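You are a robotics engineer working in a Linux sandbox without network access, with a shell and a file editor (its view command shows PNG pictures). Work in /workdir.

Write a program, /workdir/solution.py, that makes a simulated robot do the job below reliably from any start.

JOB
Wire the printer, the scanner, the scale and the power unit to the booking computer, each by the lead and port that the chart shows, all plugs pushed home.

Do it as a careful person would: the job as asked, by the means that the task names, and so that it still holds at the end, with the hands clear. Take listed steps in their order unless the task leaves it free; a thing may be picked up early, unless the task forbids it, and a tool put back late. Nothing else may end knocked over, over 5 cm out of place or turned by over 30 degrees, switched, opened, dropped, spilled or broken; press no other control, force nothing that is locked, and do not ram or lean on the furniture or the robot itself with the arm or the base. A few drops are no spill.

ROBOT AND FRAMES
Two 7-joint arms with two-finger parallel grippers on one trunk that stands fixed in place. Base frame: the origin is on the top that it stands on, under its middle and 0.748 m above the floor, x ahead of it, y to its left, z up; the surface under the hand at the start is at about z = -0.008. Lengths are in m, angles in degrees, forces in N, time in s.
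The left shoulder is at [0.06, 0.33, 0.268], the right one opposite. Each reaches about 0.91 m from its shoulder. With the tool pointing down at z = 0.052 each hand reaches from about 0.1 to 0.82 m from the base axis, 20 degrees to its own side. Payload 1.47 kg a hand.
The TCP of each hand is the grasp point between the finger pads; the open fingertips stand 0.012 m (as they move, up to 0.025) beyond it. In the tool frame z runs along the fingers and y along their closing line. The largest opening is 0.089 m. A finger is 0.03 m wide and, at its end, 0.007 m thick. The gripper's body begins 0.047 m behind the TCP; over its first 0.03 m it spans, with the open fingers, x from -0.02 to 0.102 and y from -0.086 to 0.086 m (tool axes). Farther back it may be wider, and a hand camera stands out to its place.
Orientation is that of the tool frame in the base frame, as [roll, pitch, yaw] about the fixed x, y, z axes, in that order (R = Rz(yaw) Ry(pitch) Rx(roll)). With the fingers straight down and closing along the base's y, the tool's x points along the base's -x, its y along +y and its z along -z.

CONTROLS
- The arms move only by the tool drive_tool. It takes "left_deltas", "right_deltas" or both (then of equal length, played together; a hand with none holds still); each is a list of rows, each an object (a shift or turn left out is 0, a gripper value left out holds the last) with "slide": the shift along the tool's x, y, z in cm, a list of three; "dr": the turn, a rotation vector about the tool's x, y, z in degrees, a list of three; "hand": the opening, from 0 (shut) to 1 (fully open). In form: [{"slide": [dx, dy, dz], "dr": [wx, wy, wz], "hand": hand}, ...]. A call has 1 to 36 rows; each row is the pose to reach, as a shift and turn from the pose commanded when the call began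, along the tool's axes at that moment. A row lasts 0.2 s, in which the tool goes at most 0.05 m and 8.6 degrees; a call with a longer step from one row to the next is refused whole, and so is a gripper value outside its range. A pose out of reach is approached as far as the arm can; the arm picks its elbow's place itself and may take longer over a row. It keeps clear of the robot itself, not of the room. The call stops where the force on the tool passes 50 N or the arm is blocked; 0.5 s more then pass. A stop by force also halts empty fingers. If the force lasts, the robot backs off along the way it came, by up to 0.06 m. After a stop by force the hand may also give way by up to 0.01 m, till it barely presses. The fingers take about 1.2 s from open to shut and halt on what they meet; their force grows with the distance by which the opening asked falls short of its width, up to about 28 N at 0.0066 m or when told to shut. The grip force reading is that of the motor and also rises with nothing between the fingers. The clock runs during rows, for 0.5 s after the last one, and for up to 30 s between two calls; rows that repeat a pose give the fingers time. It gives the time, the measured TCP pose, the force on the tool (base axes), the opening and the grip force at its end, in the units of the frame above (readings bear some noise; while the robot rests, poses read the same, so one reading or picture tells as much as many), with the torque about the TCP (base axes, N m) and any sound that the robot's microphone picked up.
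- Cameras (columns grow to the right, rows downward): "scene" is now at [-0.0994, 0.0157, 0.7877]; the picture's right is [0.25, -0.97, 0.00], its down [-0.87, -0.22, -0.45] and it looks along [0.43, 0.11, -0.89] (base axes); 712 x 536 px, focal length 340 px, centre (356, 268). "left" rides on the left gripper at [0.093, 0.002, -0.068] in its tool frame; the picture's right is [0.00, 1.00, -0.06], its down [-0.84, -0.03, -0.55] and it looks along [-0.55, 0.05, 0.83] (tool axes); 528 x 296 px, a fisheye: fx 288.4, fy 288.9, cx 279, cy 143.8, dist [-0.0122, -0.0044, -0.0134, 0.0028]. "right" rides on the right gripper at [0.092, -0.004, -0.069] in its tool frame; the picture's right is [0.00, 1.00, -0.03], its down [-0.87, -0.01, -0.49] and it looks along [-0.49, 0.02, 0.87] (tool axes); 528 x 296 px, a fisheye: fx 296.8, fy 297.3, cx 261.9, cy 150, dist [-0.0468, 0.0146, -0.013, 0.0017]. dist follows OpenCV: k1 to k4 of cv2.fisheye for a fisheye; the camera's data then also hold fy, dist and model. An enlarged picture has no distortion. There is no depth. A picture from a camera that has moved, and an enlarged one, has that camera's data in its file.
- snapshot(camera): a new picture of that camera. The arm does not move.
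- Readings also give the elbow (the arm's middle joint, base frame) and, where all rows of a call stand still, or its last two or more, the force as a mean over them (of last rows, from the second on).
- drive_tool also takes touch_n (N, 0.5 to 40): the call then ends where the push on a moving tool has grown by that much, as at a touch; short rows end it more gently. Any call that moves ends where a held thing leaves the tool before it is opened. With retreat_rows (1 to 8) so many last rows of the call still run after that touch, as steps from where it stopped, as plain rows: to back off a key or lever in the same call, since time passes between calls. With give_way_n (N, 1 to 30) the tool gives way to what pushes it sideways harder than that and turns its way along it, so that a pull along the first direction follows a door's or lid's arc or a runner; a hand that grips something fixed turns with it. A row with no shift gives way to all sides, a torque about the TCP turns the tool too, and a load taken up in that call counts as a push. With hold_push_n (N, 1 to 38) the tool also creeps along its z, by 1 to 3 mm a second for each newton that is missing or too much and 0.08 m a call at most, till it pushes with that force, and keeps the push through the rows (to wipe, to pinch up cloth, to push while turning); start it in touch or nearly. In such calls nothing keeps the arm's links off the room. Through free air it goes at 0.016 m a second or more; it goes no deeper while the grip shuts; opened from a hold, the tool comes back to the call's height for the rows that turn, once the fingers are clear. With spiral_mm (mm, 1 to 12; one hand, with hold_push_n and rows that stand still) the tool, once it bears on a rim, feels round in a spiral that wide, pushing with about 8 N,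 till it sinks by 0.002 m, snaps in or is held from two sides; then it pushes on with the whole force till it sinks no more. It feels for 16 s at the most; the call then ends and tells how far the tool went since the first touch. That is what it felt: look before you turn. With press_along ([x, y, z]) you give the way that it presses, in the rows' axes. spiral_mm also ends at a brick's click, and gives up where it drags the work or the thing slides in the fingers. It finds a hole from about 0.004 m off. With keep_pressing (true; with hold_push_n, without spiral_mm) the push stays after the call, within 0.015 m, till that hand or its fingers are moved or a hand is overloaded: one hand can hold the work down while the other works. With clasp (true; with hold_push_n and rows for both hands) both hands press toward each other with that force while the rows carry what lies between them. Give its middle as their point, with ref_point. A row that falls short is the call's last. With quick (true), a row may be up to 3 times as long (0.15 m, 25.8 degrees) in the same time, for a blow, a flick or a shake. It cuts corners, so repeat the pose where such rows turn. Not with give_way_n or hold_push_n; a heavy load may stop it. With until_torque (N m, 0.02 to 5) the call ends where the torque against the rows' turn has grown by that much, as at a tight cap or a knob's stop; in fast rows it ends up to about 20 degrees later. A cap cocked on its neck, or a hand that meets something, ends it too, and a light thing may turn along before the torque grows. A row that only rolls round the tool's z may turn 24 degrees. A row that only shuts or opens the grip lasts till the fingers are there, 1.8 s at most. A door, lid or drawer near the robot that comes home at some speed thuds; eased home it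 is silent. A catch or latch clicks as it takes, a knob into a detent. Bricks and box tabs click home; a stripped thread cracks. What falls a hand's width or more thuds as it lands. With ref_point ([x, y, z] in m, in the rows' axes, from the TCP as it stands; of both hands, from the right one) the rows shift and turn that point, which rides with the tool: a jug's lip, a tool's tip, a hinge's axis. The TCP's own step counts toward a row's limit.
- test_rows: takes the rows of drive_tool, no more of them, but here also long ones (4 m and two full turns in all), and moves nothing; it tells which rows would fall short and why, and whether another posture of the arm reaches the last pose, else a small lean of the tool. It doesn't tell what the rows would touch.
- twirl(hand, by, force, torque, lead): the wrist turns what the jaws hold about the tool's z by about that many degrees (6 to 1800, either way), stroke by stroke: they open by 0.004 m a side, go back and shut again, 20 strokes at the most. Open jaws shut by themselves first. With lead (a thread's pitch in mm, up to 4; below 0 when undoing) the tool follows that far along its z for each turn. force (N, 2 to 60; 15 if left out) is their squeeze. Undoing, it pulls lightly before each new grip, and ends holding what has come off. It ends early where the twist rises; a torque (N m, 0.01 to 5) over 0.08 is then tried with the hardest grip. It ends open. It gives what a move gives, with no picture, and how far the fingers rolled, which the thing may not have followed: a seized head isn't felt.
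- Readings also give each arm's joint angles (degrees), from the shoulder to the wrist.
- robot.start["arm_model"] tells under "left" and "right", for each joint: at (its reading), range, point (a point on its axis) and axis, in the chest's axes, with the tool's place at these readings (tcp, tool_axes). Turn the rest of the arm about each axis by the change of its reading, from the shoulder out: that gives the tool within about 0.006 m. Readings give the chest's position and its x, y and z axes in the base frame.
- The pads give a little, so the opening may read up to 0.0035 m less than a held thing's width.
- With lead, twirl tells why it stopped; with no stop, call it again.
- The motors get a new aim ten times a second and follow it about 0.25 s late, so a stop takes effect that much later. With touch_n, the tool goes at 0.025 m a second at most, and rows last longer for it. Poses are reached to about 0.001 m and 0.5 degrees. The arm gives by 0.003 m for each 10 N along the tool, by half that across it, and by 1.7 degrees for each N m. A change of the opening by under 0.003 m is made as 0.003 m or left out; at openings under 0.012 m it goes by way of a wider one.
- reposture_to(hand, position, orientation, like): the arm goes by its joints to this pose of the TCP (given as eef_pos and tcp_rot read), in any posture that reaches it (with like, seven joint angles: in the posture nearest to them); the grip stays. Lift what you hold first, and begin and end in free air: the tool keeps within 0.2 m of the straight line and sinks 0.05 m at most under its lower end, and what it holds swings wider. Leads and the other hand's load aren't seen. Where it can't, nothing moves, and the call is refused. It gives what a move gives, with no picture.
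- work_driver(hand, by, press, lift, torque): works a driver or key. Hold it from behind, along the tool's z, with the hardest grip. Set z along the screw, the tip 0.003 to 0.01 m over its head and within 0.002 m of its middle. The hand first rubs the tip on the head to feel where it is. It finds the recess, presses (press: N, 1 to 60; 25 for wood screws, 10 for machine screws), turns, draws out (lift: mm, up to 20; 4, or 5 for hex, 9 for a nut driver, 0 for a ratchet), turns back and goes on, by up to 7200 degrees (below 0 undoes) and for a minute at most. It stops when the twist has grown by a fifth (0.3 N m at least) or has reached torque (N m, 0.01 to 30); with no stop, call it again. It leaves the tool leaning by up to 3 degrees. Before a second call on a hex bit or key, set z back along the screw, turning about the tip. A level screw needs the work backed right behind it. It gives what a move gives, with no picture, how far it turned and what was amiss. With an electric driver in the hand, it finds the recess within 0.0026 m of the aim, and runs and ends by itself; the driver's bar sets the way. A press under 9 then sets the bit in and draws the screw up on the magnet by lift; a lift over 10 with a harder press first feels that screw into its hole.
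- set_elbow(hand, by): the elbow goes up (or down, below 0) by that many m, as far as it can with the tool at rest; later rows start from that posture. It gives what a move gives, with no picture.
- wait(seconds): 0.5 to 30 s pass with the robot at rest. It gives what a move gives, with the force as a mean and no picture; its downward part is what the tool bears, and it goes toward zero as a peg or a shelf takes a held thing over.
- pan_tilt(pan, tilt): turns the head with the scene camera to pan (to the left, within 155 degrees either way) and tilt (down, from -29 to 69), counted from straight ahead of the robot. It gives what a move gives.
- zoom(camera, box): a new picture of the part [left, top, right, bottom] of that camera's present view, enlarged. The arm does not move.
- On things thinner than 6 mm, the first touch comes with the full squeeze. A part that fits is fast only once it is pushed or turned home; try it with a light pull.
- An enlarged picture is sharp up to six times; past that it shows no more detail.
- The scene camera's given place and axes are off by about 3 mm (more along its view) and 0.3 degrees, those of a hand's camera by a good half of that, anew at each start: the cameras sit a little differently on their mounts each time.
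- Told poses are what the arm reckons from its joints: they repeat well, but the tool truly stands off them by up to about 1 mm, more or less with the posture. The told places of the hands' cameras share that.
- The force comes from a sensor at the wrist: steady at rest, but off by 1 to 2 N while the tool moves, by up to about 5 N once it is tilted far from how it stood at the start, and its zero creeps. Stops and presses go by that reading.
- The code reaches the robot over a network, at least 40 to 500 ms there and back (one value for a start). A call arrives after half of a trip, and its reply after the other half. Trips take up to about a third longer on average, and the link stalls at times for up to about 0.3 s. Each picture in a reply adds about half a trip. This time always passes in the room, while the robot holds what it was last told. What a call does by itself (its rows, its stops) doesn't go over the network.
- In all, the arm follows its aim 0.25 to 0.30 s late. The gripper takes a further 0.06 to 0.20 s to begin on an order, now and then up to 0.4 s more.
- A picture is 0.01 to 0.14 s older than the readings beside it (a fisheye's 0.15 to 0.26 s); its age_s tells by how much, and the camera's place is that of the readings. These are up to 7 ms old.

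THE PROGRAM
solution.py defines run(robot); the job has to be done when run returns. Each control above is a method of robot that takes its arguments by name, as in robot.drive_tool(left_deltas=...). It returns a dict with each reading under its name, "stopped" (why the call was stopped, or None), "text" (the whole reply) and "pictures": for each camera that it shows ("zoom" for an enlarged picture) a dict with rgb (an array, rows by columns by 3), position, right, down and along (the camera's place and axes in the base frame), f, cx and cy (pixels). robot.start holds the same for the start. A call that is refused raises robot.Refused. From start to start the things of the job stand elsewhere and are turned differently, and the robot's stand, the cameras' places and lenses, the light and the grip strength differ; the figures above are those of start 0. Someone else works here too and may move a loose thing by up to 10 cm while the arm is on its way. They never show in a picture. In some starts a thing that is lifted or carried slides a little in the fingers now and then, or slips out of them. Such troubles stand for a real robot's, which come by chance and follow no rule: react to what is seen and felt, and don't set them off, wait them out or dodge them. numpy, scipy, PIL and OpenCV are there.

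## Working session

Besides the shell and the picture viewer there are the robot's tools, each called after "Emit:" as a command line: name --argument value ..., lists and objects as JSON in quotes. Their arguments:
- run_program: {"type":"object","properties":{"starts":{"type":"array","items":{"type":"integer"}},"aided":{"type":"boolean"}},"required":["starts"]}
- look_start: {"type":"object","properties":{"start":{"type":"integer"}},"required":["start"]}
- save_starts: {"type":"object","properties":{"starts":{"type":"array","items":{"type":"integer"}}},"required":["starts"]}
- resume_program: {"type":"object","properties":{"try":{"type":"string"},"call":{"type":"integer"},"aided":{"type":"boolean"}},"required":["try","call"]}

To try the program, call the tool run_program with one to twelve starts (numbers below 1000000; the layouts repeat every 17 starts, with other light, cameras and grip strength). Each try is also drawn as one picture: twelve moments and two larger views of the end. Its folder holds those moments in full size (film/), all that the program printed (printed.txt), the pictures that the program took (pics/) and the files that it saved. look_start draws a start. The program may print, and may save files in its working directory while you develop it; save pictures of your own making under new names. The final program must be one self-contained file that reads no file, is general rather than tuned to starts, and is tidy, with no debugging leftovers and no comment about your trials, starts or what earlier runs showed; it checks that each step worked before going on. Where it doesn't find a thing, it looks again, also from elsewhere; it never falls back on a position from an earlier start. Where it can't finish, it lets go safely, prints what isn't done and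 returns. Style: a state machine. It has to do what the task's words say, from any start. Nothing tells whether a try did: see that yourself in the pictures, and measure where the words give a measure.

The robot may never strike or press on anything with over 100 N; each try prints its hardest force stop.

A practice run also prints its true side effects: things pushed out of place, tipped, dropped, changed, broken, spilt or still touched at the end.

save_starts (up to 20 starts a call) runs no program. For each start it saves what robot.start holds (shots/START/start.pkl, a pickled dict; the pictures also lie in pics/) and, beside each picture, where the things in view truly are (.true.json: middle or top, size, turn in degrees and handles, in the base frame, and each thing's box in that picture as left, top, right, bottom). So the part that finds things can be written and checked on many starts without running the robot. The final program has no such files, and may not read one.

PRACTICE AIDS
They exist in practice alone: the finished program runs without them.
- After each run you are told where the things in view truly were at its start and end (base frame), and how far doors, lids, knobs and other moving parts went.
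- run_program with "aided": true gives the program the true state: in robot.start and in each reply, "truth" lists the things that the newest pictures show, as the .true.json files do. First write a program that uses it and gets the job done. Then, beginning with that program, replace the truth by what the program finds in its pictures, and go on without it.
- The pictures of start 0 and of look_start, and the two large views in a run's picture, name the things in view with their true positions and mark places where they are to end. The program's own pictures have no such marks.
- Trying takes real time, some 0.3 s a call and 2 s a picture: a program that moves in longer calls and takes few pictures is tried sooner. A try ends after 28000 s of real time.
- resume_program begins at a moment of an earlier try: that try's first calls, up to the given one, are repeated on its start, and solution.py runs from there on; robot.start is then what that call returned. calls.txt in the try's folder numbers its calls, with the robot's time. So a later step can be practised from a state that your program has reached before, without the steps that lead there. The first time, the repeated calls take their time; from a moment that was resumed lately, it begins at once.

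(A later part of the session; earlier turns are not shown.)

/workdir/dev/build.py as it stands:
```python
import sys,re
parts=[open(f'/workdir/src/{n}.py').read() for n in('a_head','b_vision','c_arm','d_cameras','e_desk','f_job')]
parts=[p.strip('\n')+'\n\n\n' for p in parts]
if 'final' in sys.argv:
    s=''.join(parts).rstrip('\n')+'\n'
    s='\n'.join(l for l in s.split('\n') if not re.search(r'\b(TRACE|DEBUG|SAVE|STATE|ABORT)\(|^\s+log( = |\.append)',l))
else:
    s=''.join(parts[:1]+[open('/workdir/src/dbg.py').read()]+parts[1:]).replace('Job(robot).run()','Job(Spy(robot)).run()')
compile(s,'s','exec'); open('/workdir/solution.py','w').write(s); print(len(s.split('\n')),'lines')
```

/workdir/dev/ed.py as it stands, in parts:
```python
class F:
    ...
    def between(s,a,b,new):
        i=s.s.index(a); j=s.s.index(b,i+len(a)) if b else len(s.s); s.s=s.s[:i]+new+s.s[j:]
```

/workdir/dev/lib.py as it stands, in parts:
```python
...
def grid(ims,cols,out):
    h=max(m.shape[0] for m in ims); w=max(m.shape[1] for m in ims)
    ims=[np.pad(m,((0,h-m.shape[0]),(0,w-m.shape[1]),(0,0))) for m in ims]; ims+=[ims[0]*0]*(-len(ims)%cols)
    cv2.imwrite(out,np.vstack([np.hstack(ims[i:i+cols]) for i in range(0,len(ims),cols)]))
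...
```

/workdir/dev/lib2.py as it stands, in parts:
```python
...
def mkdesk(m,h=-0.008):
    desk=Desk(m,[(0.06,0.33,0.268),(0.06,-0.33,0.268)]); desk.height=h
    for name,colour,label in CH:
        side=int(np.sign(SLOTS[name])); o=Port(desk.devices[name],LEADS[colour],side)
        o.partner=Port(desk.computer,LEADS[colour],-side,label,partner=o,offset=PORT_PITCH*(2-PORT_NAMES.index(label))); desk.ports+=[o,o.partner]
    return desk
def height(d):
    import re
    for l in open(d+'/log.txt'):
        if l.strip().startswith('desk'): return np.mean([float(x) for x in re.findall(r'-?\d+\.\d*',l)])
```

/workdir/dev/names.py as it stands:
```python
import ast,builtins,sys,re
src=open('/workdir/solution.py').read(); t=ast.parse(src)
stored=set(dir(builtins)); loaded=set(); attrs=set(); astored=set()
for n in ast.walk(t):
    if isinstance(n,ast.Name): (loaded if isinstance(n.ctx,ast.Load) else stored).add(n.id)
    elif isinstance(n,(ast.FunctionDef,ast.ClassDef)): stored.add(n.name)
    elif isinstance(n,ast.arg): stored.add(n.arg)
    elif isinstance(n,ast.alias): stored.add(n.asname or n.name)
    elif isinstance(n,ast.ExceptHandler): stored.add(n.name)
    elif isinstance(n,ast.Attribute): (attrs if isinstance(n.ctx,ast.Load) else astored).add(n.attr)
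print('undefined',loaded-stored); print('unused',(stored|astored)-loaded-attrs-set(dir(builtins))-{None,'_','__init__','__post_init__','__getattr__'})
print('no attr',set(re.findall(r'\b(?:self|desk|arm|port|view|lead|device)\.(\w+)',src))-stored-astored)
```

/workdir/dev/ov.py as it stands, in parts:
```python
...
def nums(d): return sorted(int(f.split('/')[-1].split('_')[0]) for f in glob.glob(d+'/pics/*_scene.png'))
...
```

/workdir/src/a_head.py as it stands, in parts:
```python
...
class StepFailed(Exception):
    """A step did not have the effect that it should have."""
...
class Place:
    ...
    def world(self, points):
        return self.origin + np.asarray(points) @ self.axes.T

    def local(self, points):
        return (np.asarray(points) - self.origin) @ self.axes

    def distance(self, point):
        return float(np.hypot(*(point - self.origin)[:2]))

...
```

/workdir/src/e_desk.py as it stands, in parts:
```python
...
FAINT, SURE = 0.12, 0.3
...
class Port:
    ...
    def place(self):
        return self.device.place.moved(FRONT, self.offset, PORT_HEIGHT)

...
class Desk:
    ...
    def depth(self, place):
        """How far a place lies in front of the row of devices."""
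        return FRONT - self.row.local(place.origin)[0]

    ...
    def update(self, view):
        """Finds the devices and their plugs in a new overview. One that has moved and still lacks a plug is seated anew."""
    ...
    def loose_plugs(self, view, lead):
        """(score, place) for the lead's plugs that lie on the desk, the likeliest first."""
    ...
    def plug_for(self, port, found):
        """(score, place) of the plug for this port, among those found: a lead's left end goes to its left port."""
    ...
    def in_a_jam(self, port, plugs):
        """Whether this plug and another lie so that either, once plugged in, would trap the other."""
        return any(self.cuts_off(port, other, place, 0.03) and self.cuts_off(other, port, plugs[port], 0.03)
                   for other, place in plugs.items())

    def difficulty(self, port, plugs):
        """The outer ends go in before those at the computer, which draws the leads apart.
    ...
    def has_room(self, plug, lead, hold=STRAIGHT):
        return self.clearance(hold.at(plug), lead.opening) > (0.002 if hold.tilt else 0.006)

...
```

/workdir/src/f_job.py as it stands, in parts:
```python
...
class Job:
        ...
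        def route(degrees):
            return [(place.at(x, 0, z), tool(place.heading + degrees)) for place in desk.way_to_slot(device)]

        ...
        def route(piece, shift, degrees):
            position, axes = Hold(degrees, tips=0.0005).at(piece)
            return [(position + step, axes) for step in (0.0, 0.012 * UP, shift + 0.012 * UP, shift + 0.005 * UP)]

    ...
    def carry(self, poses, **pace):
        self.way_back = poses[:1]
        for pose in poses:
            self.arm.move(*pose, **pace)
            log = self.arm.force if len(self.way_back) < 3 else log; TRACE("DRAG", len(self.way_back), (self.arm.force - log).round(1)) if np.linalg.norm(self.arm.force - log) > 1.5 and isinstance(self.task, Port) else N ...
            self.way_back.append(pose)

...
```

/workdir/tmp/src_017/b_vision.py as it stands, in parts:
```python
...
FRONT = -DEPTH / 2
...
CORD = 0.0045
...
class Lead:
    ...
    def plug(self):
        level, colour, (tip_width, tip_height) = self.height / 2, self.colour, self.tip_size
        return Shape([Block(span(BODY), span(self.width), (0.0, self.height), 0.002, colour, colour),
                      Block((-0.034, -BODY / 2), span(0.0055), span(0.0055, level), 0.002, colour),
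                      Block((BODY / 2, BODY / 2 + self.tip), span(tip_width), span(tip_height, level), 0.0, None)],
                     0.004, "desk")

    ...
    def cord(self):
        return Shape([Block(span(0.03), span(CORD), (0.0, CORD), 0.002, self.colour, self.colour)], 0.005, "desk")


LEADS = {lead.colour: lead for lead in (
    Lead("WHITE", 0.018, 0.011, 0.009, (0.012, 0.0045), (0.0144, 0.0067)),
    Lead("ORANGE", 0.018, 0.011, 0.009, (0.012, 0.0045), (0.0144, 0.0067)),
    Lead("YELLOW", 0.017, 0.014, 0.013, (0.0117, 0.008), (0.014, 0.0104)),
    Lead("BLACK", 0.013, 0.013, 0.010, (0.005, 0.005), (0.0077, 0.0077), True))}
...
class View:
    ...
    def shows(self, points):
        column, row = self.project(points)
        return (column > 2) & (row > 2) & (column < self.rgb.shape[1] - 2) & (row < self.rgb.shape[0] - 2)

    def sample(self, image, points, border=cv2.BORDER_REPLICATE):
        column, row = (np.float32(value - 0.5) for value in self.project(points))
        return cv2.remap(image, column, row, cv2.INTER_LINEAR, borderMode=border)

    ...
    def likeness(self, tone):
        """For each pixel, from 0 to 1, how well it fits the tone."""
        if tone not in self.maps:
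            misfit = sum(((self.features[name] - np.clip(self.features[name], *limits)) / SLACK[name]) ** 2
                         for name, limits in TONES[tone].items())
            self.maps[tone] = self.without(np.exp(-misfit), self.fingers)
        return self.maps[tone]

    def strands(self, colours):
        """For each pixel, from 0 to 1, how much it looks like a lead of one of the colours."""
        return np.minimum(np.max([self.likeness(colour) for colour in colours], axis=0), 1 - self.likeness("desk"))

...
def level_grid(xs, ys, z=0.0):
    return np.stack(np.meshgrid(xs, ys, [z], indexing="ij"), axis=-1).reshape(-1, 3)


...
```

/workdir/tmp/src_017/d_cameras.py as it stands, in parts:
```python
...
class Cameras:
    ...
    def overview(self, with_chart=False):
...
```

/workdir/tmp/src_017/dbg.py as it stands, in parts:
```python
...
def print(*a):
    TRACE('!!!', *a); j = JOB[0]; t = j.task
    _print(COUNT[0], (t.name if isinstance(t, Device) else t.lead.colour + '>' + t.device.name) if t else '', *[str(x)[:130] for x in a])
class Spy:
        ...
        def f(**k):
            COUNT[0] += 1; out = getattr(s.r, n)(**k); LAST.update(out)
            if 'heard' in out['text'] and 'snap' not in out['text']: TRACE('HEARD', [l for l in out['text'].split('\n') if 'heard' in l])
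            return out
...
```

```bash
cd /workdir && cat src/c_arm.py src/d_cameras.py; cat dev/lib2.py dev/ov2.py dev/pk.py
```

```text
# ---------------------------------------------------------------- arms

class Linkage:
    """Kinematics of one arm: a shoulder of three joints, an elbow and an offset wrist."""

    def __init__(self, model, chest):
        self.limits = np.array(model["range"], float)
        points, axes = np.array(model["point"] + [model["tcp"]]) + chest, np.array(model["axis"], float)
        tool_axes = np.array(model["tool_axes"]).T
        for i, angle in enumerate(model["at"]):
            back = rotation_matrix(-angle * axes[i] / np.linalg.norm(axes[i]))
            points[i:] = points[i] + (points[i:] - points[i]) @ back.T
            axes[i:] = axes[i:] @ back.T
            tool_axes = back @ tool_axes
        self.signs = np.sign(axes.sum(axis=1))
        self.shoulder, self.flange = points[1], np.round(tool_axes)
        self.upper, self.fore, self.hand = np.diff(points[[1, 3, 5, 7]], axis=0) * (1, 0, 1)

    def forward(self, angles):
        """The tool's position and axes, a point on each joint's axis, and those axes."""
        frame, point, points, axes = np.eye(3), self.shoulder, [], []
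        links = {3: self.upper, 4: self.fore, 6: self.hand}
        for i, angle in enumerate(angles * self.signs):
            if i in links:
                point = point + frame @ links[i]
            points.append(point)
            axes.append(frame[:, 2 - i % 2] * self.signs[i])
            frame = frame @ turn("zy"[i % 2], angle)
        return point, frame @ self.flange, np.array(points), np.array(axes)

    def postures(self, position, axes):
        """Joint angles that give the pose, for a range of angles of the last joint."""
        upper, fore = np.linalg.norm(self.upper), np.linalg.norm(self.fore)
        straight = bearing(self.upper[::-2]) - bearing(self.fore[::-2])
        for last in np.arange(-168.0, 169.0, 6.0):
            wrist_axes = axes @ self.flange.T @ turn("z", -last)
            reach = position - wrist_axes @ self.hand - self.shoulder
            cosine = (reach @ reach - upper ** 2 - fore ** 2) / (2 * upper * fore)
            if abs(cosine) >= 1:
                continue
            elbow = straight + np.degrees(np.arccos(cosine))
            own_reach = self.upper + turn("y", elbow) @ self.fore
            aim = turn("z", bearing(reach)) @ turn("y", bearing((reach[2], np.hypot(*reach[:2]))))
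            untilt = turn("y", -bearing(own_reach[::-2]))
            forearm, hinge = (untilt @ turn("y", elbow))[:, 2], aim.T @ wrist_axes[:, 1]
            cosine = -forearm[2] * hinge[2] / (forearm[0] * np.hypot(*hinge[:2]) + 1e-12)
            if abs(cosine) >= 1:
                continue
            for side in (1, -1):
                frame = aim @ turn("z", bearing(hinge) + side * np.degrees(np.arccos(cosine))) @ untilt
                first, second, third = bearing(frame[:, 2]), np.degrees(np.arccos(frame[2, 2])), bearing(frame[2] * (-1, 1, 1))
                if abs(third) > 90:
                    first, second, third = wrap(first + 180), -second, wrap(third + 180)
                rest = (frame @ turn("y", elbow)).T @ wrist_axes
                fifth, sixth = bearing((rest[1, 1], -rest[0, 1])), bearing((rest[2, 2], -rest[2, 0]))
                yield np.array([first, second, third, elbow, fifth, sixth, last]) * self.signs

    def strain(self, angles, points):
        """How awkward a posture is: joints near their stops, the elbow low or far to one side."""
        room = np.minimum(angles - self.limits[:, 0], self.limits[:, 1] - angles)
        reach, elbow = points[5] - self.shoulder, points[3] - self.shoulder
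        elbow = elbow - reach * (elbow @ reach) / (reach @ reach)
        sideways = elbow @ np.cross(UP, reach) / np.hypot(*reach[:2])
        swivel = np.degrees(np.arcsin(min(abs(sideways) / np.linalg.norm(elbow), 1.0)))
        if room.min() < 3 or swivel > 60 or elbow[2] < 0:
            return np.inf
        return (swivel / 30) ** 2 + np.sum(np.maximum(1 - room / 20, 0) ** 2) * 4 + (angles[5] < 0)

    def route_strain(self, angles, route):
        """The worst strain when the route is followed from a posture with the least joint motion."""
        position, axes, points, hinges = self.forward(angles)
        worst = self.strain(angles, points)
        for start, goal in zip(route, route[1:]):
            for target, target_axes in poses_between(start, goal, 0.02, 5.0):
                if worst == np.inf:
                    return worst
                error = np.r_[target - position, np.radians(rotation_vector(target_axes @ axes.T))]
                jacobian = np.vstack([np.cross(hinges, position - points).T, hinges.T])
                step = jacobian.T @ np.linalg.solve(jacobian @ jacobian.T + 1e-5 * np.eye(6), error)
                angles = angles + np.degrees(step)
                position, axes, points, hinges = self.forward(angles)
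                reached = np.linalg.norm(target - position) < 0.01
                worst = max(worst, self.strain(angles, points)) if reached else np.inf
        return worst

    def starts(self, route):
        """(strain, angles) of the easiest posture from which the route can be followed, for each way of holding the wrist."""
        easiest = {}
        for angles in self.postures(*route[0]):
            kind, strain = (angles[5] > 0, angles[6] > 0), self.route_strain(angles, route)
            if strain < easiest.get(kind, (np.inf,))[0]:
                easiest[kind] = (strain, angles)
        return easiest.values()


FULL_OPENING = 0.089
FINGERTIP = 0.025
FINGER_HALF_WIDTH = 0.015
FINGER_THICKNESS = 0.007
TRAVEL_HEIGHT = 0.27
LOOKING_HEIGHT = 0.15
PARKED = np.array([0.0, -50.0, -25.0, 105.0, 0.0, 125.0, 0.0])
TURNING = np.array([10.0, -50.0, 0.0, 110.0])


@lru_cache
def hand_outline(gap):
    """Points on the outside of the fingers, the gripper's body and the camera, in the tool's frame."""
    points = []
    for above_tips in np.arange(0.0, 0.18, 0.006):
        side = gap / 2 + np.interp(above_tips, (0.0, 0.044, 0.058, 0.072, 0.1), (FINGER_THICKNESS, 0.018, 0.032, 0.038, 0.044))
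        front = np.interp(above_tips, (0.05, 0.072, 0.1, 0.12), (FINGER_HALF_WIDTH, 0.02, 0.02, 0.04))
        points.append(level_grid((-front, 0.0, front), np.linspace(-side, side, 7), FINGERTIP - above_tips))
        if above_tips > 0.07:
            points.append(level_grid(np.linspace(0.03, 0.115, 6), (-0.025, 0.025), FINGERTIP - above_tips))
    return np.vstack(points)


def finger_corners(gap, side):
    """The corners of a solid round one finger, in the tool's frame."""
    return np.vstack([level_grid((-0.018, 0.018), side * (gap / 2 + np.array([-0.002, thickness])), z)
                      for thickness, z in ((0.009, FINGERTIP + 0.002), (0.028, -0.035))])


@dataclass(frozen=True)
class Hold:
    """How a hand stands to a plug: turned, tilted to one side, and with the fingertips so high over its underside."""
    degrees: float = 0.0
    tilt: float = 0.0
    tips: float = 0.0013

    def at(self, place):
        """The hand's pose, with the front of the plug's body clear of the fingers."""
        axes = place.axes @ turn("x", self.tilt) @ tool(self.degrees)
        return place.at(-0.0055, 0.0, self.tips) - FINGERTIP * axes[:, 2], axes


STRAIGHT = Hold()


class Arm:
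    """One arm. It keeps track of the commanded pose, from which drive_tool counts its rows."""

    def __init__(self, robot, side):
        self.robot, self.side = robot, side
        self.linkage = Linkage(robot.start["arm_model"][side], np.array(robot.start["chest position"]))
        self.reply = robot.start
        self.aim = self.first_pose = self.pose

    def read(self, name):
        return np.array(self.reply[f"{self.side}_{name}"], float)

    @property
    def pose(self):
        return self.position, Rotation.from_euler("xyz", self.read("tcp_rot"), degrees=True).as_matrix()

    @property
    def position(self):
        return self.read("eef_pos")

    @property
    def force(self):
        return self.read("ft_force")

    @property
    def gap(self):
        return float(self.read("finger_gap"))

    def rows(self, poses):
        origin, axes = self.aim
        return [{"slide": (100 * axes.T @ (position - origin)).tolist(),
                 "dr": rotation_vector(axes.T @ goal).tolist()} for position, goal in poses]

    def drive(self, position=None, axes=None, gap=None, step=0.03, turn_step=7.5, rest=1, **options):
        """Goes in a straight line. Tells whether nothing stopped it."""
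        goal = (self.aim[0] if position is None else np.array(position, float), self.aim[1] if axes is None else axes)
        poses = poses_between(self.aim, goal, step, turn_step) + [goal] * rest
        while poses:
            batch, poses = poses[:22], poses[22:]
            rows = self.rows(batch)
            if gap is not None:
                rows[0]["hand"] = min(gap / FULL_OPENING, 1.0)
            self.reply = self.robot.drive_tool(**{f"{self.side}_deltas": rows}, **options)
            DEBUG(self, goal)
            if "out of reach" in self.reply["text"]:
                self.aim = self.pose
                raise StepFailed(f"a pose is out of the {self.side} arm's reach")
            if self.reply["stopped"]:
                self.aim = self.pose
                return False
            self.aim = batch[-1]
        return True

    def move(self, *pose, **options):
        if not self.drive(*pose, **options):
            raise StepFailed(f"the {self.side} arm was stopped: {self.reply['stopped']}")

    def settle(self, position, axes, **options):
        """Goes to a pose in free air and takes out the error that is left."""
        self.move(position, axes, rest=2, **options)
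        for _ in range(2):
            reached, reached_axes = self.pose
            if np.linalg.norm(position - reached) > 0.006:
                raise StepFailed(f"something is in the way of the {self.side} hand")
            if np.linalg.norm(position - reached) > 0.0003 or np.linalg.norm(rotation_vector(axes @ reached_axes.T)) > 0.3:
                self.move(self.aim[0] + position - reached, axes @ reached_axes.T @ self.aim[1], rest=2)

    def touch(self, shift):
        """Feels along the shift. Gives the position where the hand met something."""
        if self.drive(self.aim[0] + shift, step=0.0025, touch_n=4):
            raise StepFailed("the hand felt nothing where something should be")
        return self.position

    def grip(self, gap):
        self.drive(gap=gap, rest=3)

    def can_follow(self, route):
        poses = [pose for start, goal in zip([self.aim] + route, route) for pose in poses_between(start, goal, 1.0, 45.0)]
        text = self.robot.test_rows(**{f"{self.side}_deltas": self.rows(poses)})["text"]
        TRACE(text[:300]) if "fall short" in text else None
        return "fall short" not in text

    def over(self, position, axes):
        """A pose high over the desk and well within reach, near the one given."""
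        outward = (position - self.linkage.shoulder)[:2]
        outward *= np.clip(np.linalg.norm(outward), 0.24, 0.52) / np.linalg.norm(outward)
        return np.array([*(self.linkage.shoulder[:2] + outward), TRAVEL_HEIGHT]), axes

    def rise(self):
        if self.position[2] < TRAVEL_HEIGHT - 0.01:
            for position in (self.aim[0] + 0.04 * UP, self.over(*self.aim)[0]):
                with suppress(StepFailed):
                    self.drive(position, rest=0)

    def swing_to(self, angles, splits=2):
        """Goes by the joints, in halves if the way is too wide for one go. Tells whether it got there."""
        present = self.read("joint angles")
        if np.abs(present - angles).max() < 2:
            return True
        position, axes, _, _ = self.linkage.forward(angles)
        try:
            self.reply = self.robot.reposture_to(
                hand=self.side, position=position.tolist(), like=angles.tolist(),
                orientation=Rotation.from_matrix(axes).as_euler("xyz", degrees=True).tolist())
        except self.robot.Refused:
            TRACE("refused", self.side, present.round(), angles.round()) if not splits else None
            return splits > 0 and self.swing_to((present + angles) / 2, splits - 1) and self.swing_to(angles, splits - 1)
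        self.aim = self.pose
        TRACE("posture", self.side, angles.round(), self.read("joint angles").round(), self.reply["stopped"]) if self.reply["stopped"] or np.abs(angles - self.read("joint angles")).max() > 12 else None
        return not self.reply["stopped"]

    def take_posture(self, angles):
        """Rises and goes to a posture. A wrist that has to turn over does so high up, where there is room."""
        self.rise()
        ends = (self.read("joint angles"), angles)
        stops = [np.r_[TURNING, (end[4], -85, 0) if end[5] < 0 else PARKED[4:]] for end in ends]
        return all(self.swing_to(stop) for stop in stops * int(abs(stops[0][4] - stops[1][4]) > 90) + [angles])

    def park(self, swing=0.0):
        """Folds the arm up out of the head's view, swung inward about its base by so many degrees."""
        if not self.take_posture(PARKED + swing * np.eye(7)[0]):
            raise StepFailed(f"the {self.side} arm does not get out of the way")
# ---------------------------------------------------------------- cameras

class Cameras:
    """Takes the pictures and evens out the cameras' colours and mounting errors."""

    def __init__(self, robot):
        self.robot = robot
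        self.first = {name: View(picture) for name, picture in robot.start["pictures"].items()}
        head = self.first["scene"]
        self.middle = (head.eye - head.axes[:, 2] * head.eye[2] / head.axes[2, 2])[1]
        self.errors = {"left": np.zeros(3), "right": np.zeros(3)}
        self.desk_colour = None

    def enlarge(self, name, point, size):
        half, whole = np.array(size) / 2, self.first[name]
        middle = np.clip(point, half, whole.rgb.shape[1::-1] - half)
        return self.robot.zoom(camera=name, box=[int(edge) for edge in np.r_[middle - half, middle + half]])["pictures"]["zoom"]

    def overview(self, with_chart=False):
        whole = View(self.robot.snapshot(camera="scene")["pictures"]["scene"])
        points = [(0.62, self.middle - 0.08, 0.13)] * with_chart + [(0.36, self.middle + y, 0.0) for y in (0.32, -0.44, -0.04)]
        size = np.array(whole.rgb.shape[1::-1]) / 2.8
        view = View(mosaic(whole.picture, [self.enlarge("scene", whole.project(np.array(point)), size) for point in points], 3))
        view.desk_colour = usual_colour(view.flatten((0.32, self.middle, 0.0), *np.eye(3)[:2], 0.14, 0.8, 0.005))
        pixels = view.rgb[::4, ::4].reshape(-1, 3)
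        white = pixels[(pixels.mean(axis=1) > 1.15 * view.desk_colour.mean()) & (pixels.max(axis=1) < 250)
                       & (pixels.min(axis=1) > 0.7 * pixels.max(axis=1))]
        if len(white):
            view.balance = OFF_WHITE / np.median(white / white[:, 1:2], axis=0)
        self.desk_colour = view.desk_colour * view.balance
        return view

    def close_up(self, arm, point=None, size=280):
        """What the hand's camera sees: all of it, or a square of that many pixels round a point."""
        position, axes = arm.pose
        if point is None:
            picture = self.robot.snapshot(camera=arm.side)["pictures"][arm.side]
        else:
            as_at_first = arm.first_pose[0] + arm.first_pose[1] @ axes.T @ (point - position)
            picture = self.enlarge(arm.side, self.first[arm.side].project(as_at_first), (size, size))
        view = View({**picture, "position": np.array(picture["position"]) + axes @ self.errors[arm.side]})
        view.fingers = [position + finger_corners(arm.gap, side) @ axes.T for side in (1, -1)]
        desk = level_grid(np.arange(0.1, 0.39, 0.01), self.middle + np.arange(-0.6, 0.45, 0.01))
        desk = desk[view.shows(desk)]
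        view.desk_colour = usual_colour(view.sample(view.rgb, desk[None]) if len(desk) > 100 else view.rgb)
        view.balance = self.desk_colour / view.desk_colour * view.desk_colour[1] / self.desk_colour[1]
        return view

    def calibrate(self, arm):
        """Corrects the place of the hand's camera by where it sees the shut fingers against the bare desk."""
        position, axes = arm.pose
        corner = position + axes @ (FINGER_HALF_WIDTH, 0.0, FINGERTIP)
        view, pitch = self.close_up(arm, corner, 120), 0.0001
        light = np.log(view.flatten(corner, axes[:, 1], -axes[:, 2], 0.04, 0.04, pitch).mean(axis=2) + 6)
        model = np.pad(np.zeros((50, 140), np.float32), ((0, 20), (20, 20)), constant_values=1)
        _, fit, _, (column, row) = cv2.minMaxLoc(cv2.matchTemplate(light, model, cv2.TM_CCOEFF_NORMED))
        error = -pitch * np.array([0, column + 90 - 200, row + 50 - 200])
        sight = axes.T @ (corner - view.eye)
        TRACE("calibrate", arm.side, round(fit, 2), (error * 1000).round(1))
        SAVE("calib", view, arm.pose)
        if fit > 0.5 and np.linalg.norm(error) < 0.008:
            self.errors[arm.side] += error - sight * (error @ sight) / (sight @ sight)


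import sys; sys.path.insert(0,'/workdir/dev')
import lib
from lib import *
for n in ('c_arm','d_cameras','e_desk'):
    exec(open(f'/workdir/src/{n}.py').read(), lib.__dict__)
from lib import *
from ov import overview, nums
CH=[("PRINTER","WHITE","PRINT"),("SCANNER","ORANGE","SCAN"),("SCALE","YELLOW","SCALE"),("POWER UNIT","BLACK","POWER")]
def mkdesk(m,h=-0.008):
    desk=Desk(m,[(0.06,0.33,0.268),(0.06,-0.33,0.268)]); desk.height=h
    for name,colour,label in CH:
        side=int(np.sign(SLOTS[name])); o=Port(desk.devices[name],LEADS[colour],side)
        o.partner=Port(desk.computer,LEADS[colour],-side,label,partner=o,offset=PORT_PITCH*(2-PORT_NAMES.index(label))); desk.ports+=[o,o.partner]
    return desk
def height(d):
    import re
    for l in open(d+'/log.txt'):
        if l.strip().startswith('desk'): return np.mean([float(x) for x in re.findall(r'-?\d+\.\d*',l)])
# ov2.py cols width  run:start:num[:y:w] ...  (num = nearest overview at/after call)
import sys,glob
sys.path.insert(0,'/workdir/dev')
from ov import *
cols,w=int(sys.argv[1]),int(sys.argv[2]); ims=[]
for a in sys.argv[3:]:
    p=a.split(':'); d=glob.glob(f'/workdir/runs/{p[0]}_start{p[1]}')[0]
    for n in p[2].split(','):
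        n=min(nums(d)[1:],key=lambda k:abs(k-int(n))); v,m=overview(d,n)
        y=float(p[3]) if len(p)>3 else m-0.06; W=float(p[4]) if len(p)>4 else 0.95
        im=v.flatten(np.array([.32,y,0.005]),np.array([0,-1,0]),np.array([1,0,0]),W,.38,W/w).astype(np.uint8)[...,::-1].copy()
        cv2.putText(im,f'{p[1]}:{n}',(3,15),0,.5,(0,255,255),1); ims.append(im)
grid(ims,cols,'/workdir/tmp/a.png')
# pk.py cols width run:start:from-to ... -> tmp/b.png
import sys; sys.path.insert(0,'/workdir/dev')
from lib import *
ims=[]
for a in sys.argv[3:]:
  r,s,rs=a.split(':')
  for rg in rs.split(','):
    lo,hi=map(int,rg.split('-'))
    for f in sorted(glob.glob(f'/workdir/runs/{r}_start{s}/*.pkl')):
      if lo<=int(f.split('/')[-1][:4])<=hi:
        v,e,t=sv(f); im=bgr(v,int(sys.argv[2])/v.rgb.shape[1]); cv2.putText(im,f.split('start')[1][:-4],(3,15),0,.5,(0,255,255),1); ims.append(im)
grid(ims,int(sys.argv[1]),'/workdir/tmp/b.png')
```

View /workdir/tmp/a.png

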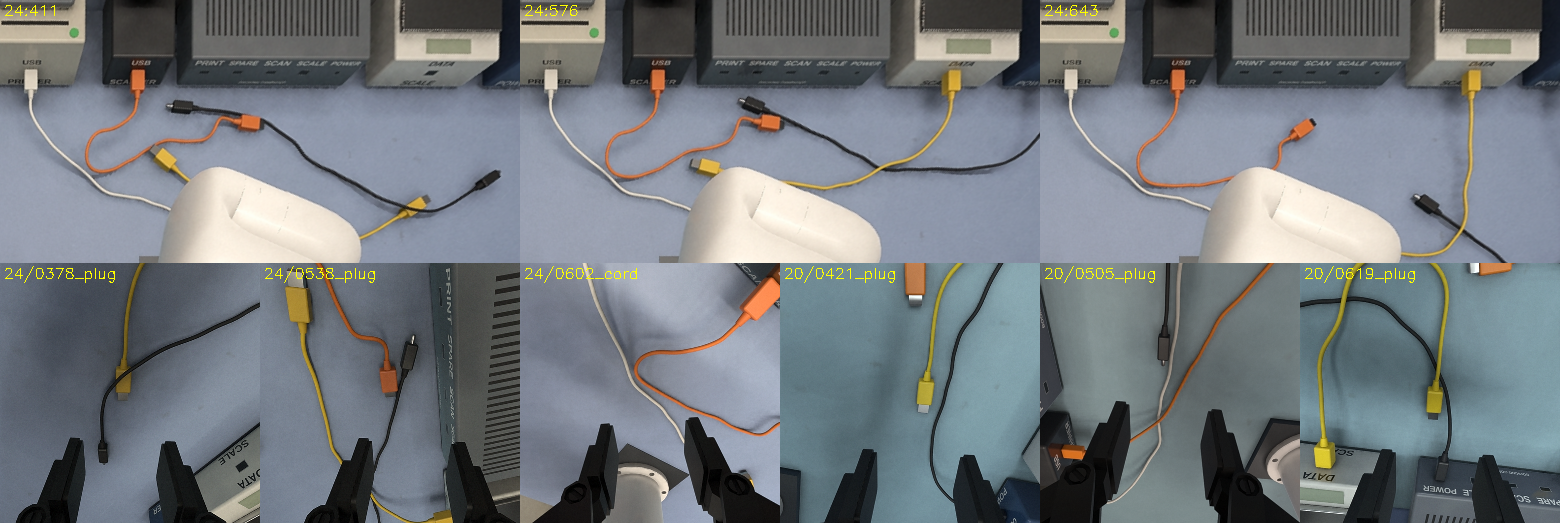

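```bash
cd /workdir && python dev/ov.py 019 21; N=6000 python dev/lg.py 019 21 180 900
```

```text
[0, 4, 35, 251, 314, 372, 428, 492, 521, 544, 578, 636, 696, 737, 773, 800, 869, 923, 950, 982, 1025, 1081, 1106, 1244, 1301, 1330, 1464]
== 21 (layout 4)  188 POWER U: R1 
217 Y>SCALE: R1 plug 0.6 [-1 -6] 0 T[2.7 0.1 -0.8] 0.5 90 | ok | 
276 O>SCANN: L0 ok | 
331 B>POWER: R2 ok | 
385 W>PRINT: L3f ok | 
447 O>COMPU: SHIFT R0 plug 0.6 [1 -6] 1 T[2.7 0.7 -1.3] -0.7 90 | hold 43 (0, 10) jam [-170 -0] -79 | ahead 0.0 tips 3.6 | gap 0.0191 | gap 0.0191 | 
475 B>COMPU: L0 plug 0.33 [-4 8] 0 T[-0.8 -0.5 2.7] -5.7 95 | ahead 30 tips 1.4 | gap 0.0189 | !plug is not squarely in fingers | 
498 B>COMPU: SEARCH L0 search 0.01 [(0.29, [0.3, -0.02])] | R0 search -0.28 [(0.18, [0.3, -0.37]), (0.16, [0.28, -0.32])] | R0 search -0.52 [] | REEL R0 reel [0.301 -0.017 -0] [-0.012 -0.057 0] | cord gap 0.0076 | !cord is not in fingers | 
531 W>COMPU: R0 ok | 
588 Y>COMPU: L0 ahead None tips 5.5 | ok | 
647 O>COMPU: SEARCH L0 search -0.14 [] | R0 search 0.03 [] | L0 search 0.27 [] | REEL R0 reel [0.31 -0.086 -0] [-0.015 0.087 0] | cord gap 0.0032 | 
687 O>COMPU: R0 plug 0.43 [9 -8] 18 T[-2.3 1.2 9.7] 144.4 63 | ahead None tips 5.0 | gap 0.0113 | !plug is not squarely in fingers | 
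722 B>COMPU: REEL R2 reel [0.265 -0.152 -0] [0.051 -0.213 0] | cord gap 0.0053 | 737 STOP ft the tool; the comma | !right arm was stopped: stopped in row 22 (right hand): held thing left | moved COMPUTER [-95.4 -28.2 0] 32.3 |  749 COMPUTE: L0 look [-9 2.2] -0.0 | moved SCANNER [-0.2 4.3 0] 0.5 |  817 COMPUTE: R0 look [-9.6 -1.7] 0.6 | 
870 O>COMPU: REEL R0 reel [0.28 -0.035 -0] [-0.009 0.102 0] | cord gap 0.0039 | 885 STOP ft the tool; the comma | !right arm was stopped: stopped in row 9 (right hand): held thing left  | moved POWER UNIT [-6.9 2.9 0] -8.1 | 
897 B>COMPU: SEARCH R0 search 0.01 [(0.17, [0.27, 0.01]), (0.16, [0.26, -0.23])] |  1429 t2585
```

```bash
cd /workdir && python dev/ov2.py 3 520 019:21:251,314,372,428,492,521,578,636,696:-0.08:0.8
```

```text
(no output)
```

View /workdir/tmp/a.png

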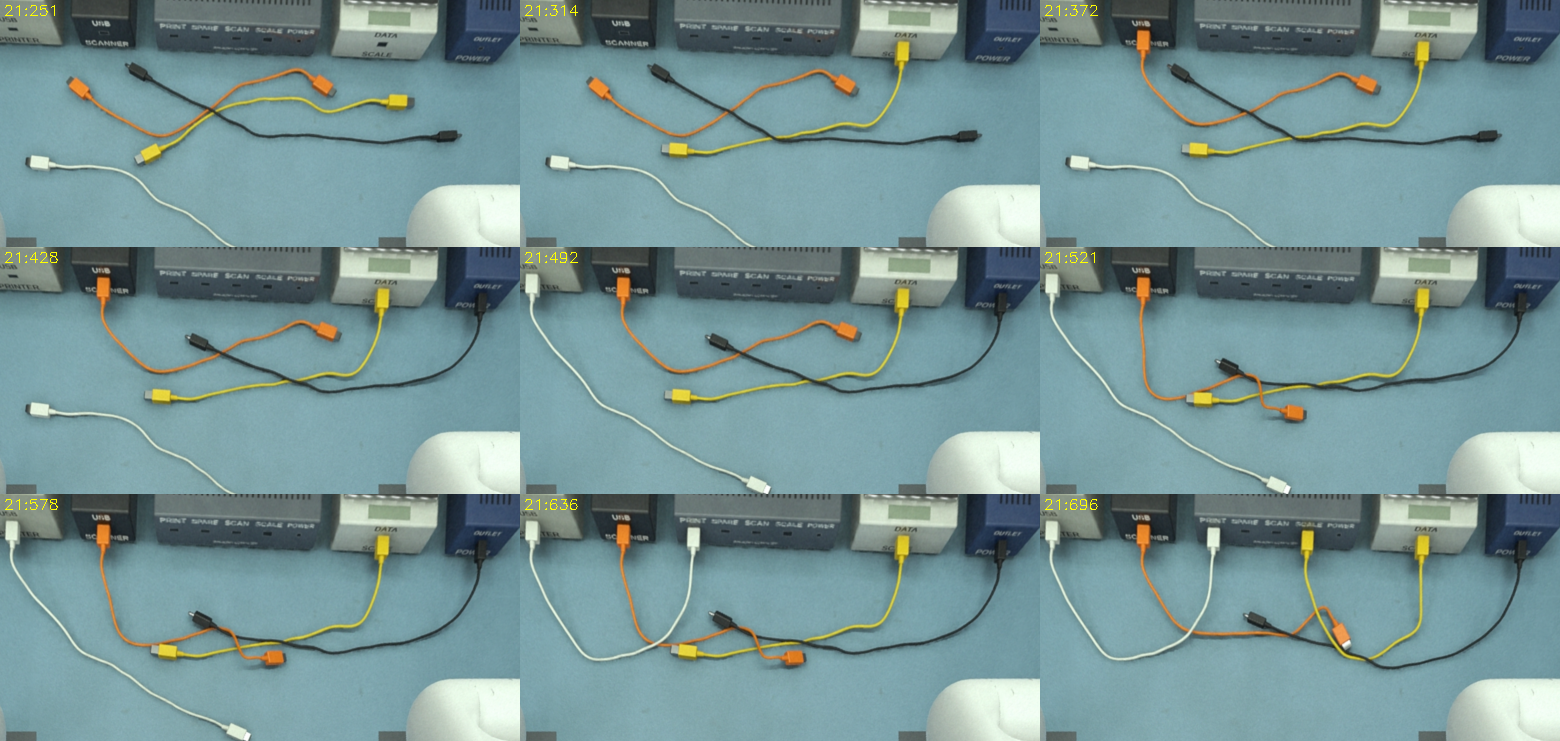

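```bash
cd /workdir && cat > tmp/t8.py <<'E'
import sys; sys.path.insert(0,'/workdir/dev')
from lib2 import *
ims=[]
COL={'WHITE':(255,255,255),'BLACK':(255,0,0),'ORANGE':(0,0,255),'YELLOW':(0,255,255)}
for a in sys.argv[1:]:
    r,s,ns=a.split(':'); d=glob.glob(f'/workdir/runs/{r}_start{s}')[0]
    for n in ns.split(','):
        n=min(nums(d)[1:],key=lambda k:abs(k-int(n))); v,m=overview(d,n); h=height(d)
        xs=np.arange(0.43,0.17,-0.001); ys=m-0.06+np.arange(0.38,-0.38,-0.001)
        g=level_grid(xs,ys,h+0.004).reshape(len(xs),len(ys),3)
        im=v.sample(v.rgb,g).astype(np.uint8)[...,::-1].copy(); out=np.zeros_like(im)
        for c in LEADS:
            mk=(v.sample(v.likeness(c),g)>0.5).astype(np.uint8)
            k,lab=cv2.connectedComponents(mk,connectivity=4)
            order=np.argsort(-np.bincount(lab.ravel())[1:])+1
            for j,i in enumerate(order): out[lab==i]=np.array(COL[c])*[1,.6,.35][min(j,2)]
        cv2.putText(im,f'{s}:{n}',(3,15),0,.5,(0,255,255),1); ims+=[im,out]
grid(ims,2,'/workdir/tmp/a.png')
E
python tmp/t8.py 019:21:492,251 019:24:411 019:17:250
```

```text
(no output)
```

View /workdir/tmp/a.png

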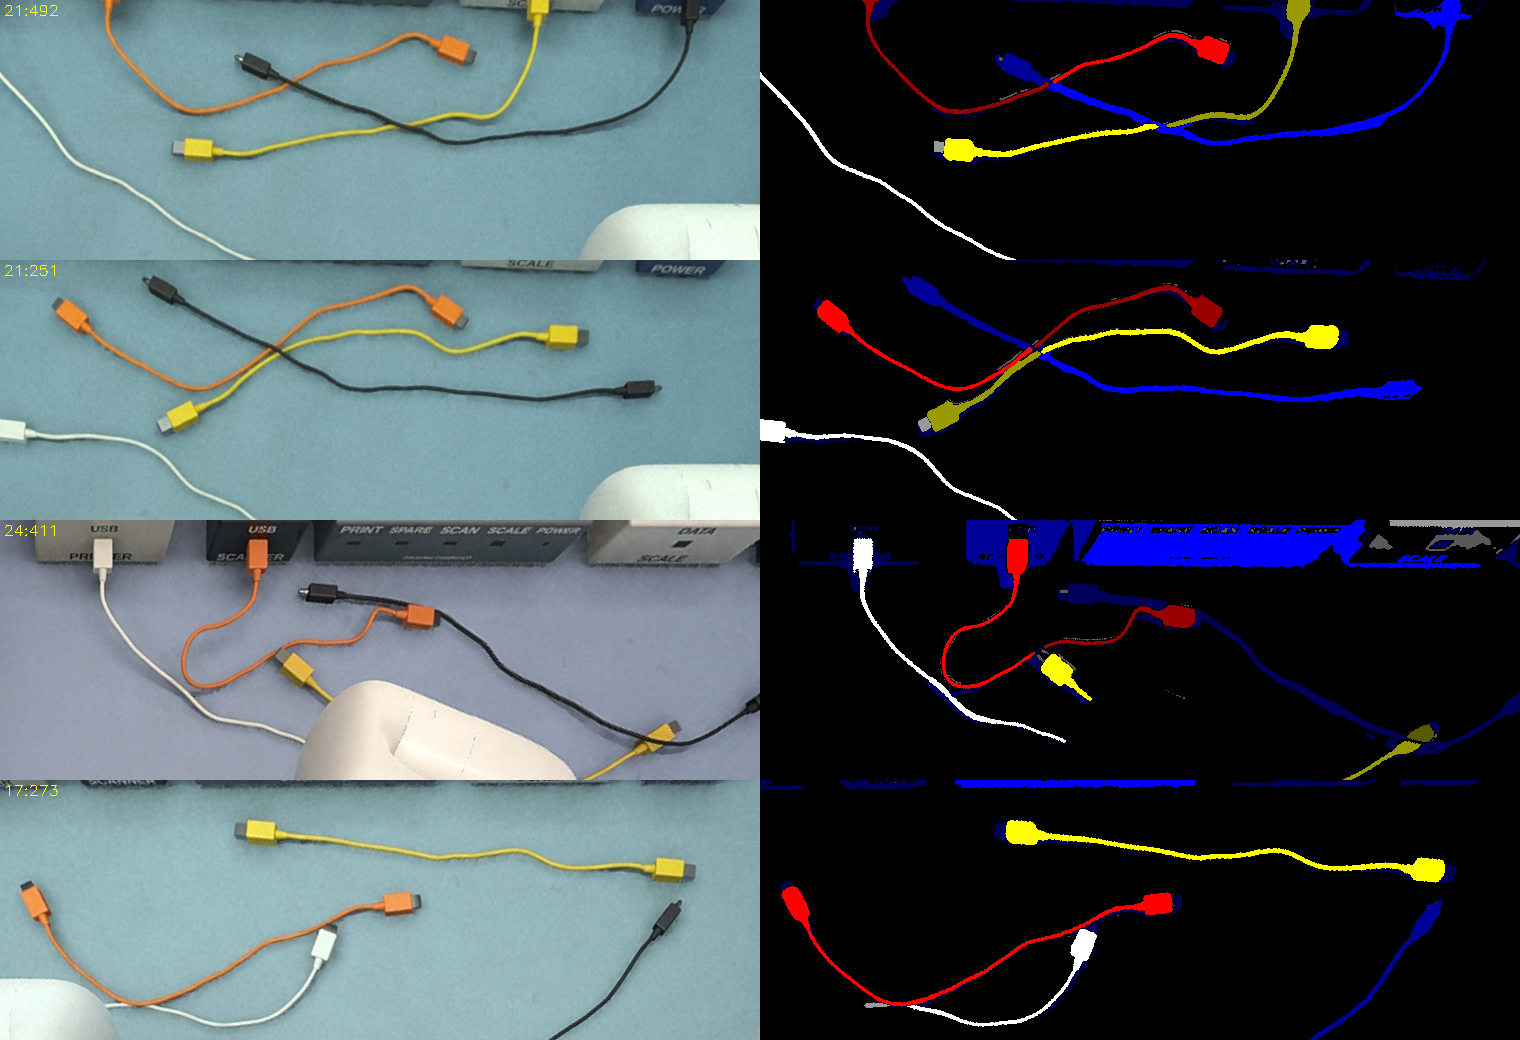

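```bash
cd /workdir && cp -r src tmp/src_019 && cat dev/ed.py && cat > tmp/e.py <<'E'
import sys; sys.path.insert(0,'/workdir/dev')
from ed import F
with F('b_vision') as f:
    f.r('''    "ORANGE": {"light"''','''    "narrow and dark": {"light": (-3.0, -0.35), "below": (0.45, 9.0)},
    "ORANGE": {"light"''')
with F('e_desk') as f:
    f.r('''    def cuts_off(self''','''    def free_length(self, plug, lead):
        """How much of a lead shows from its plug on, before it passes under something."""
        xs, ys = np.arange(-0.35, FRONT - 0.01, 0.001), np.arange(-0.7, 0.7, 0.001)
        shown = self.view.likeness("narrow and dark" if lead.colour == "BLACK" else lead.colour)
        mask = self.view.sample(shown, self.row.world(level_grid(xs, ys, CORD)).reshape(len(xs), -1, 3)) > 0.5
        x, y, _ = (self.row.local(plug.origin) - (xs[0], ys[0], 0)) / 0.001
        outlines, _ = cv2.findContours(np.uint8(mask), cv2.RETR_EXTERNAL, cv2.CHAIN_APPROX_NONE)
        return max((0.0005 * cv2.arcLength(outline, True) for outline in outlines
                    if cv2.pointPolygonTest(outline, (y, x), True) > -1), default=0.0)

    def other_leads_at(self, points, lead):
        """The share of the points at which another lead shows."""
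        return np.mean(self.view.sample(self.view.strands(LEADS.keys() - {lead.colour}), points[None]) > 0.6)

    def cuts_off(self''')
    f.r('''        Of each kind, plugs that have to be laid elsewhere come first, and those that would trap others last.
''','''        Of each kind, plugs that have to be laid elsewhere come first, those whose lead is under another later,
        and those that would trap others last.
''')
    f.between('''        cost = 0.4 * port.failures''','''            return cost - 1.5''','''        cost = 0.4 * port.failures ** 2 + 8.0 * (port.device is self.computer)
        if not plug:
            cost += 2.0
        else:
            cost += 6.0 * self.depth(plug) + np.interp(self.free_length(plug, port.lead), (0.05, 0.1, 0.27, 0.32), (3, 1.2, 0.8, 0))
        if plug and (self.in_a_jam(port, plugs) or self.depth(plug) < 0.1 and not self.has_room(plug, port.lead)):
''')
E
python tmp/e.py; grep -n -A14 "def difficulty" src/e_desk.py | tail -8; sed -n '/def difficulty/,/room for the hand/p' src/e_desk.py | tail -6
cat > tmp/t9.py <<'E'
import sys; sys.path.insert(0,'/workdir/dev')
from lib2 import *
for a in sys.argv[1:]:
    r,s,ns=a.split(':'); d=glob.glob(f'/workdir/runs/{r}_start{s}')[0]
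    for n in ns.split(','):
        n=min(nums(d)[1:],key=lambda k:abs(k-int(n))); v,m=overview(d,n); desk=mkdesk(m,height(d)); desk.update(v); desk.row=desk.computer.place
        ports=[p for p in desk.ports if not p.filled]
        loose={c:desk.loose_plugs(v,LEADS[c]) for c in LEADS}
        plugs={p:desk.plug_for(p,loose[p.lead.colour])[1] for p in ports}
        print(s,n,' '.join(f"{p.lead.colour[0]}{p.device.name[0]}:{desk.difficulty(p,plugs):.1f}/{desk.free_length(q,p.lead) if q else -1:.2f}" for p,q in plugs.items()))
E
python tmp/t9.py 019:21:492,251,521 019:24:411,576 019:17:250
```

```text
class F:
    def __init__(s,n): s.p=f'/workdir/src/{n}.py'; s.s=open(s.p).read()
    def __enter__(s): return s
    def __exit__(s,*a):
        if a[0] is None: open(s.p,'w').write(s.s)
    def r(s,a,b):
        assert s.s.count(a)>=1,('missing',a); s.s=s.s.replace(a,b)
    def between(s,a,b,new):
        i=s.s.index(a); j=s.s.index(b,i+len(a)) if b else len(s.s); s.s=s.s[:i]+new+s.s[j:]
227-        cost = 0.4 * port.failures ** 2 + 8.0 * (port.device is self.computer)
228-        if not plug:
229-            cost += 2.0
230-        else:
231-            cost += 6.0 * self.depth(plug) + np.interp(self.free_length(plug, port.lead), (0.05, 0.1, 0.27, 0.32), (3, 1.2, 0.8, 0))
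232-        if plug and (self.in_a_jam(port, plugs) or self.depth(plug) < 0.1 and not self.has_room(plug, port.lead)):
233-            return cost - 1.5
234-        return cost + 2.0 * sum(self.cuts_off(port, other, place, 0.03) for other, place in plugs.items())
            cost += 6.0 * self.depth(plug) + np.interp(self.free_length(plug, port.lead), (0.05, 0.1, 0.27, 0.32), (3, 1.2, 0.8, 0))
        if plug and (self.in_a_jam(port, plugs) or self.depth(plug) < 0.1 and not self.has_room(plug, port.lead)):
            return cost - 1.5
        return cost + 2.0 * sum(self.cuts_off(port, other, place, 0.03) for other, place in plugs.items())

    # ------------------------------------------------------------ room for the hand
PORT YELLOW SCALE False True PORT ORANGE SCANNER False True PORT WHITE PRINTER False True PORT BLACK POWER UNIT False True 21 492 WC:9.7/0.54 OC:7.7/0.21 YC:8.3/0.25 BC:6.9/0.68
21 251 WP:1.1/0.38 WC:16.9/0.00 OS:3.1/0.28 OC:7.7/0.24 YS:0.4/0.50 YC:7.5/0.50 BP:0.7/0.68 BC:6.7/0.68
PORT YELLOW SCALE False True PORT ORANGE SCANNER False True PORT WHITE PRINTER False True PORT BLACK POWER UNIT False True 21 521 WC:9.7/0.54 OC:14.1/0.14 YC:12.1/0.13 BC:10.0/0.09
PORT ORANGE SCANNER False True PORT WHITE PRINTER False True 24 411 WC:12.9/0.31 OC:7.8/0.20 YS:4.1/0.00 YC:12.6/0.08 BP:0.8/0.58 BC:7.8/0.15
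PORT YELLOW SCALE False True PORT ORANGE SCANNER False True PORT WHITE PRINTER False True PORT BLACK POWER UNIT False True 24 576 WC:13.9/0.00 OC:6.8/0.48 YC:11.6/0.05 BC:8.7/0.38
17 273 WP:4.0/-1.00 WC:9.8/0.27 OS:0.7/0.52 OC:7.2/0.52 YS:0.5/0.51 YC:6.8/0.51 BP:3.0/0.31 BC:10.6/0.20
```

```bash
cd /workdir && grep -h "cord gap" runs/01[6-9]*/log.txt | awk '{print $3}' | tr '\n' ' '; cat > tmp/e.py <<'E'
import sys; sys.path.insert(0,'/workdir/dev')
from ed import F
with F('e_desk') as f:
    f.r('''.reshape(len(xs), -1, 3)) > 0.5''','''.reshape(len(xs), -1, 3)) > 0.62''')
    f.between('''    def other_leads_at(''','''    def cuts_off(self''','''    def lies_alone(self, piece, lead):
        """Whether the fingers can take a piece of cord without another one."""
        fingers = piece.world(level_grid(np.arange(-0.018, 0.019, 0.002), np.arange(-0.012, 0.013, 0.001), CORD / 2))
        return all(self.view.sample(self.view.likeness(colour), fingers[None]).mean() < (0.15 if colour == "BLACK" else 0.03)
                   for colour in LEADS if colour != lead.colour)

''')
with F('f_job') as f:
    f.r('''                                                 if score > SURE or hint and hint.distance(place.origin) < 0.02])[1]''',
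        '''                                                 if score > SURE or any(clue.distance(place.origin) < 0.04 for clue in clues)])[1]''')
    f.between('''        if len(free) < 3:''','''        def route(piece, shift''','''        grips = [index for index, piece in enumerate(free[:-2]) if desk.lies_alone(piece, lead)][:2]
        if not grips:
            raise StepFailed(f"neither the {lead.colour} plug nor its cord can be got at")
        pull = 0.04 + (self.plug or cord[0]).distance(free[0].origin)
        goals = [min(free[index:], key=lambda place: abs(place.distance(free[index].origin) - pull)) for index in grips]
        options = [(free[index], goal.origin - free[index].origin, degrees) for index, goal in zip(grips, goals) for degrees in (0, 180)]

''')
    f.r('''if not 0.001 < arm.gap < 1.5 * CORD:
            raise StepFailed("the cord is not in the fingers")
        self.carry(poses, step=0.008)''','''if not 0.001 < arm.gap < CORD:
            raise StepFailed("the cord is not in the fingers by itself")
        self.carry(poses, step=0.005, touch_n=5)''')
E
python tmp/e.py; python tmp/t9.py 019:21:492,251 019:24:411 019:17:250 019:20:300,500 | sed 's/PORT[A-Za-z ]*True //g'; python dev/build.py; python dev/names.py
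```

```text
0.0076 0.0032 0.0053 0.0039 0.0037 0.0032 0.0 21 492 WC:9.7/0.54 OC:7.7/0.21 YC:8.3/0.24 BC:6.9/0.68
21 251 WP:1.1/0.38 WC:16.9/0.00 OS:3.1/0.28 OC:7.7/0.24 YS:0.4/0.34 YC:8.5/0.15 BP:0.7/0.67 BC:6.7/0.67
24 411 WC:12.9/0.31 OC:7.8/0.20 YS:4.1/0.00 YC:12.7/0.08 BP:0.8/0.56 BC:7.8/0.15
17 273 WP:4.0/-1.00 WC:9.8/0.26 OS:0.7/0.52 OC:7.2/0.52 YS:0.5/0.51 YC:6.8/0.51 BP:3.1/0.31 BC:10.6/0.20
20 326 WP:1.1/0.51 WC:10.3/0.05 OS:1.2/0.50 OC:7.6/0.50 YS:2.9/0.49 YC:6.6/0.49 BC:8.2/0.21
20 520 WC:8.1/0.26 OC:7.6/0.49 YC:6.8/0.46 BC:8.2/0.18
1690 lines
undefined set()
unused {'time'}
no attr set()
```

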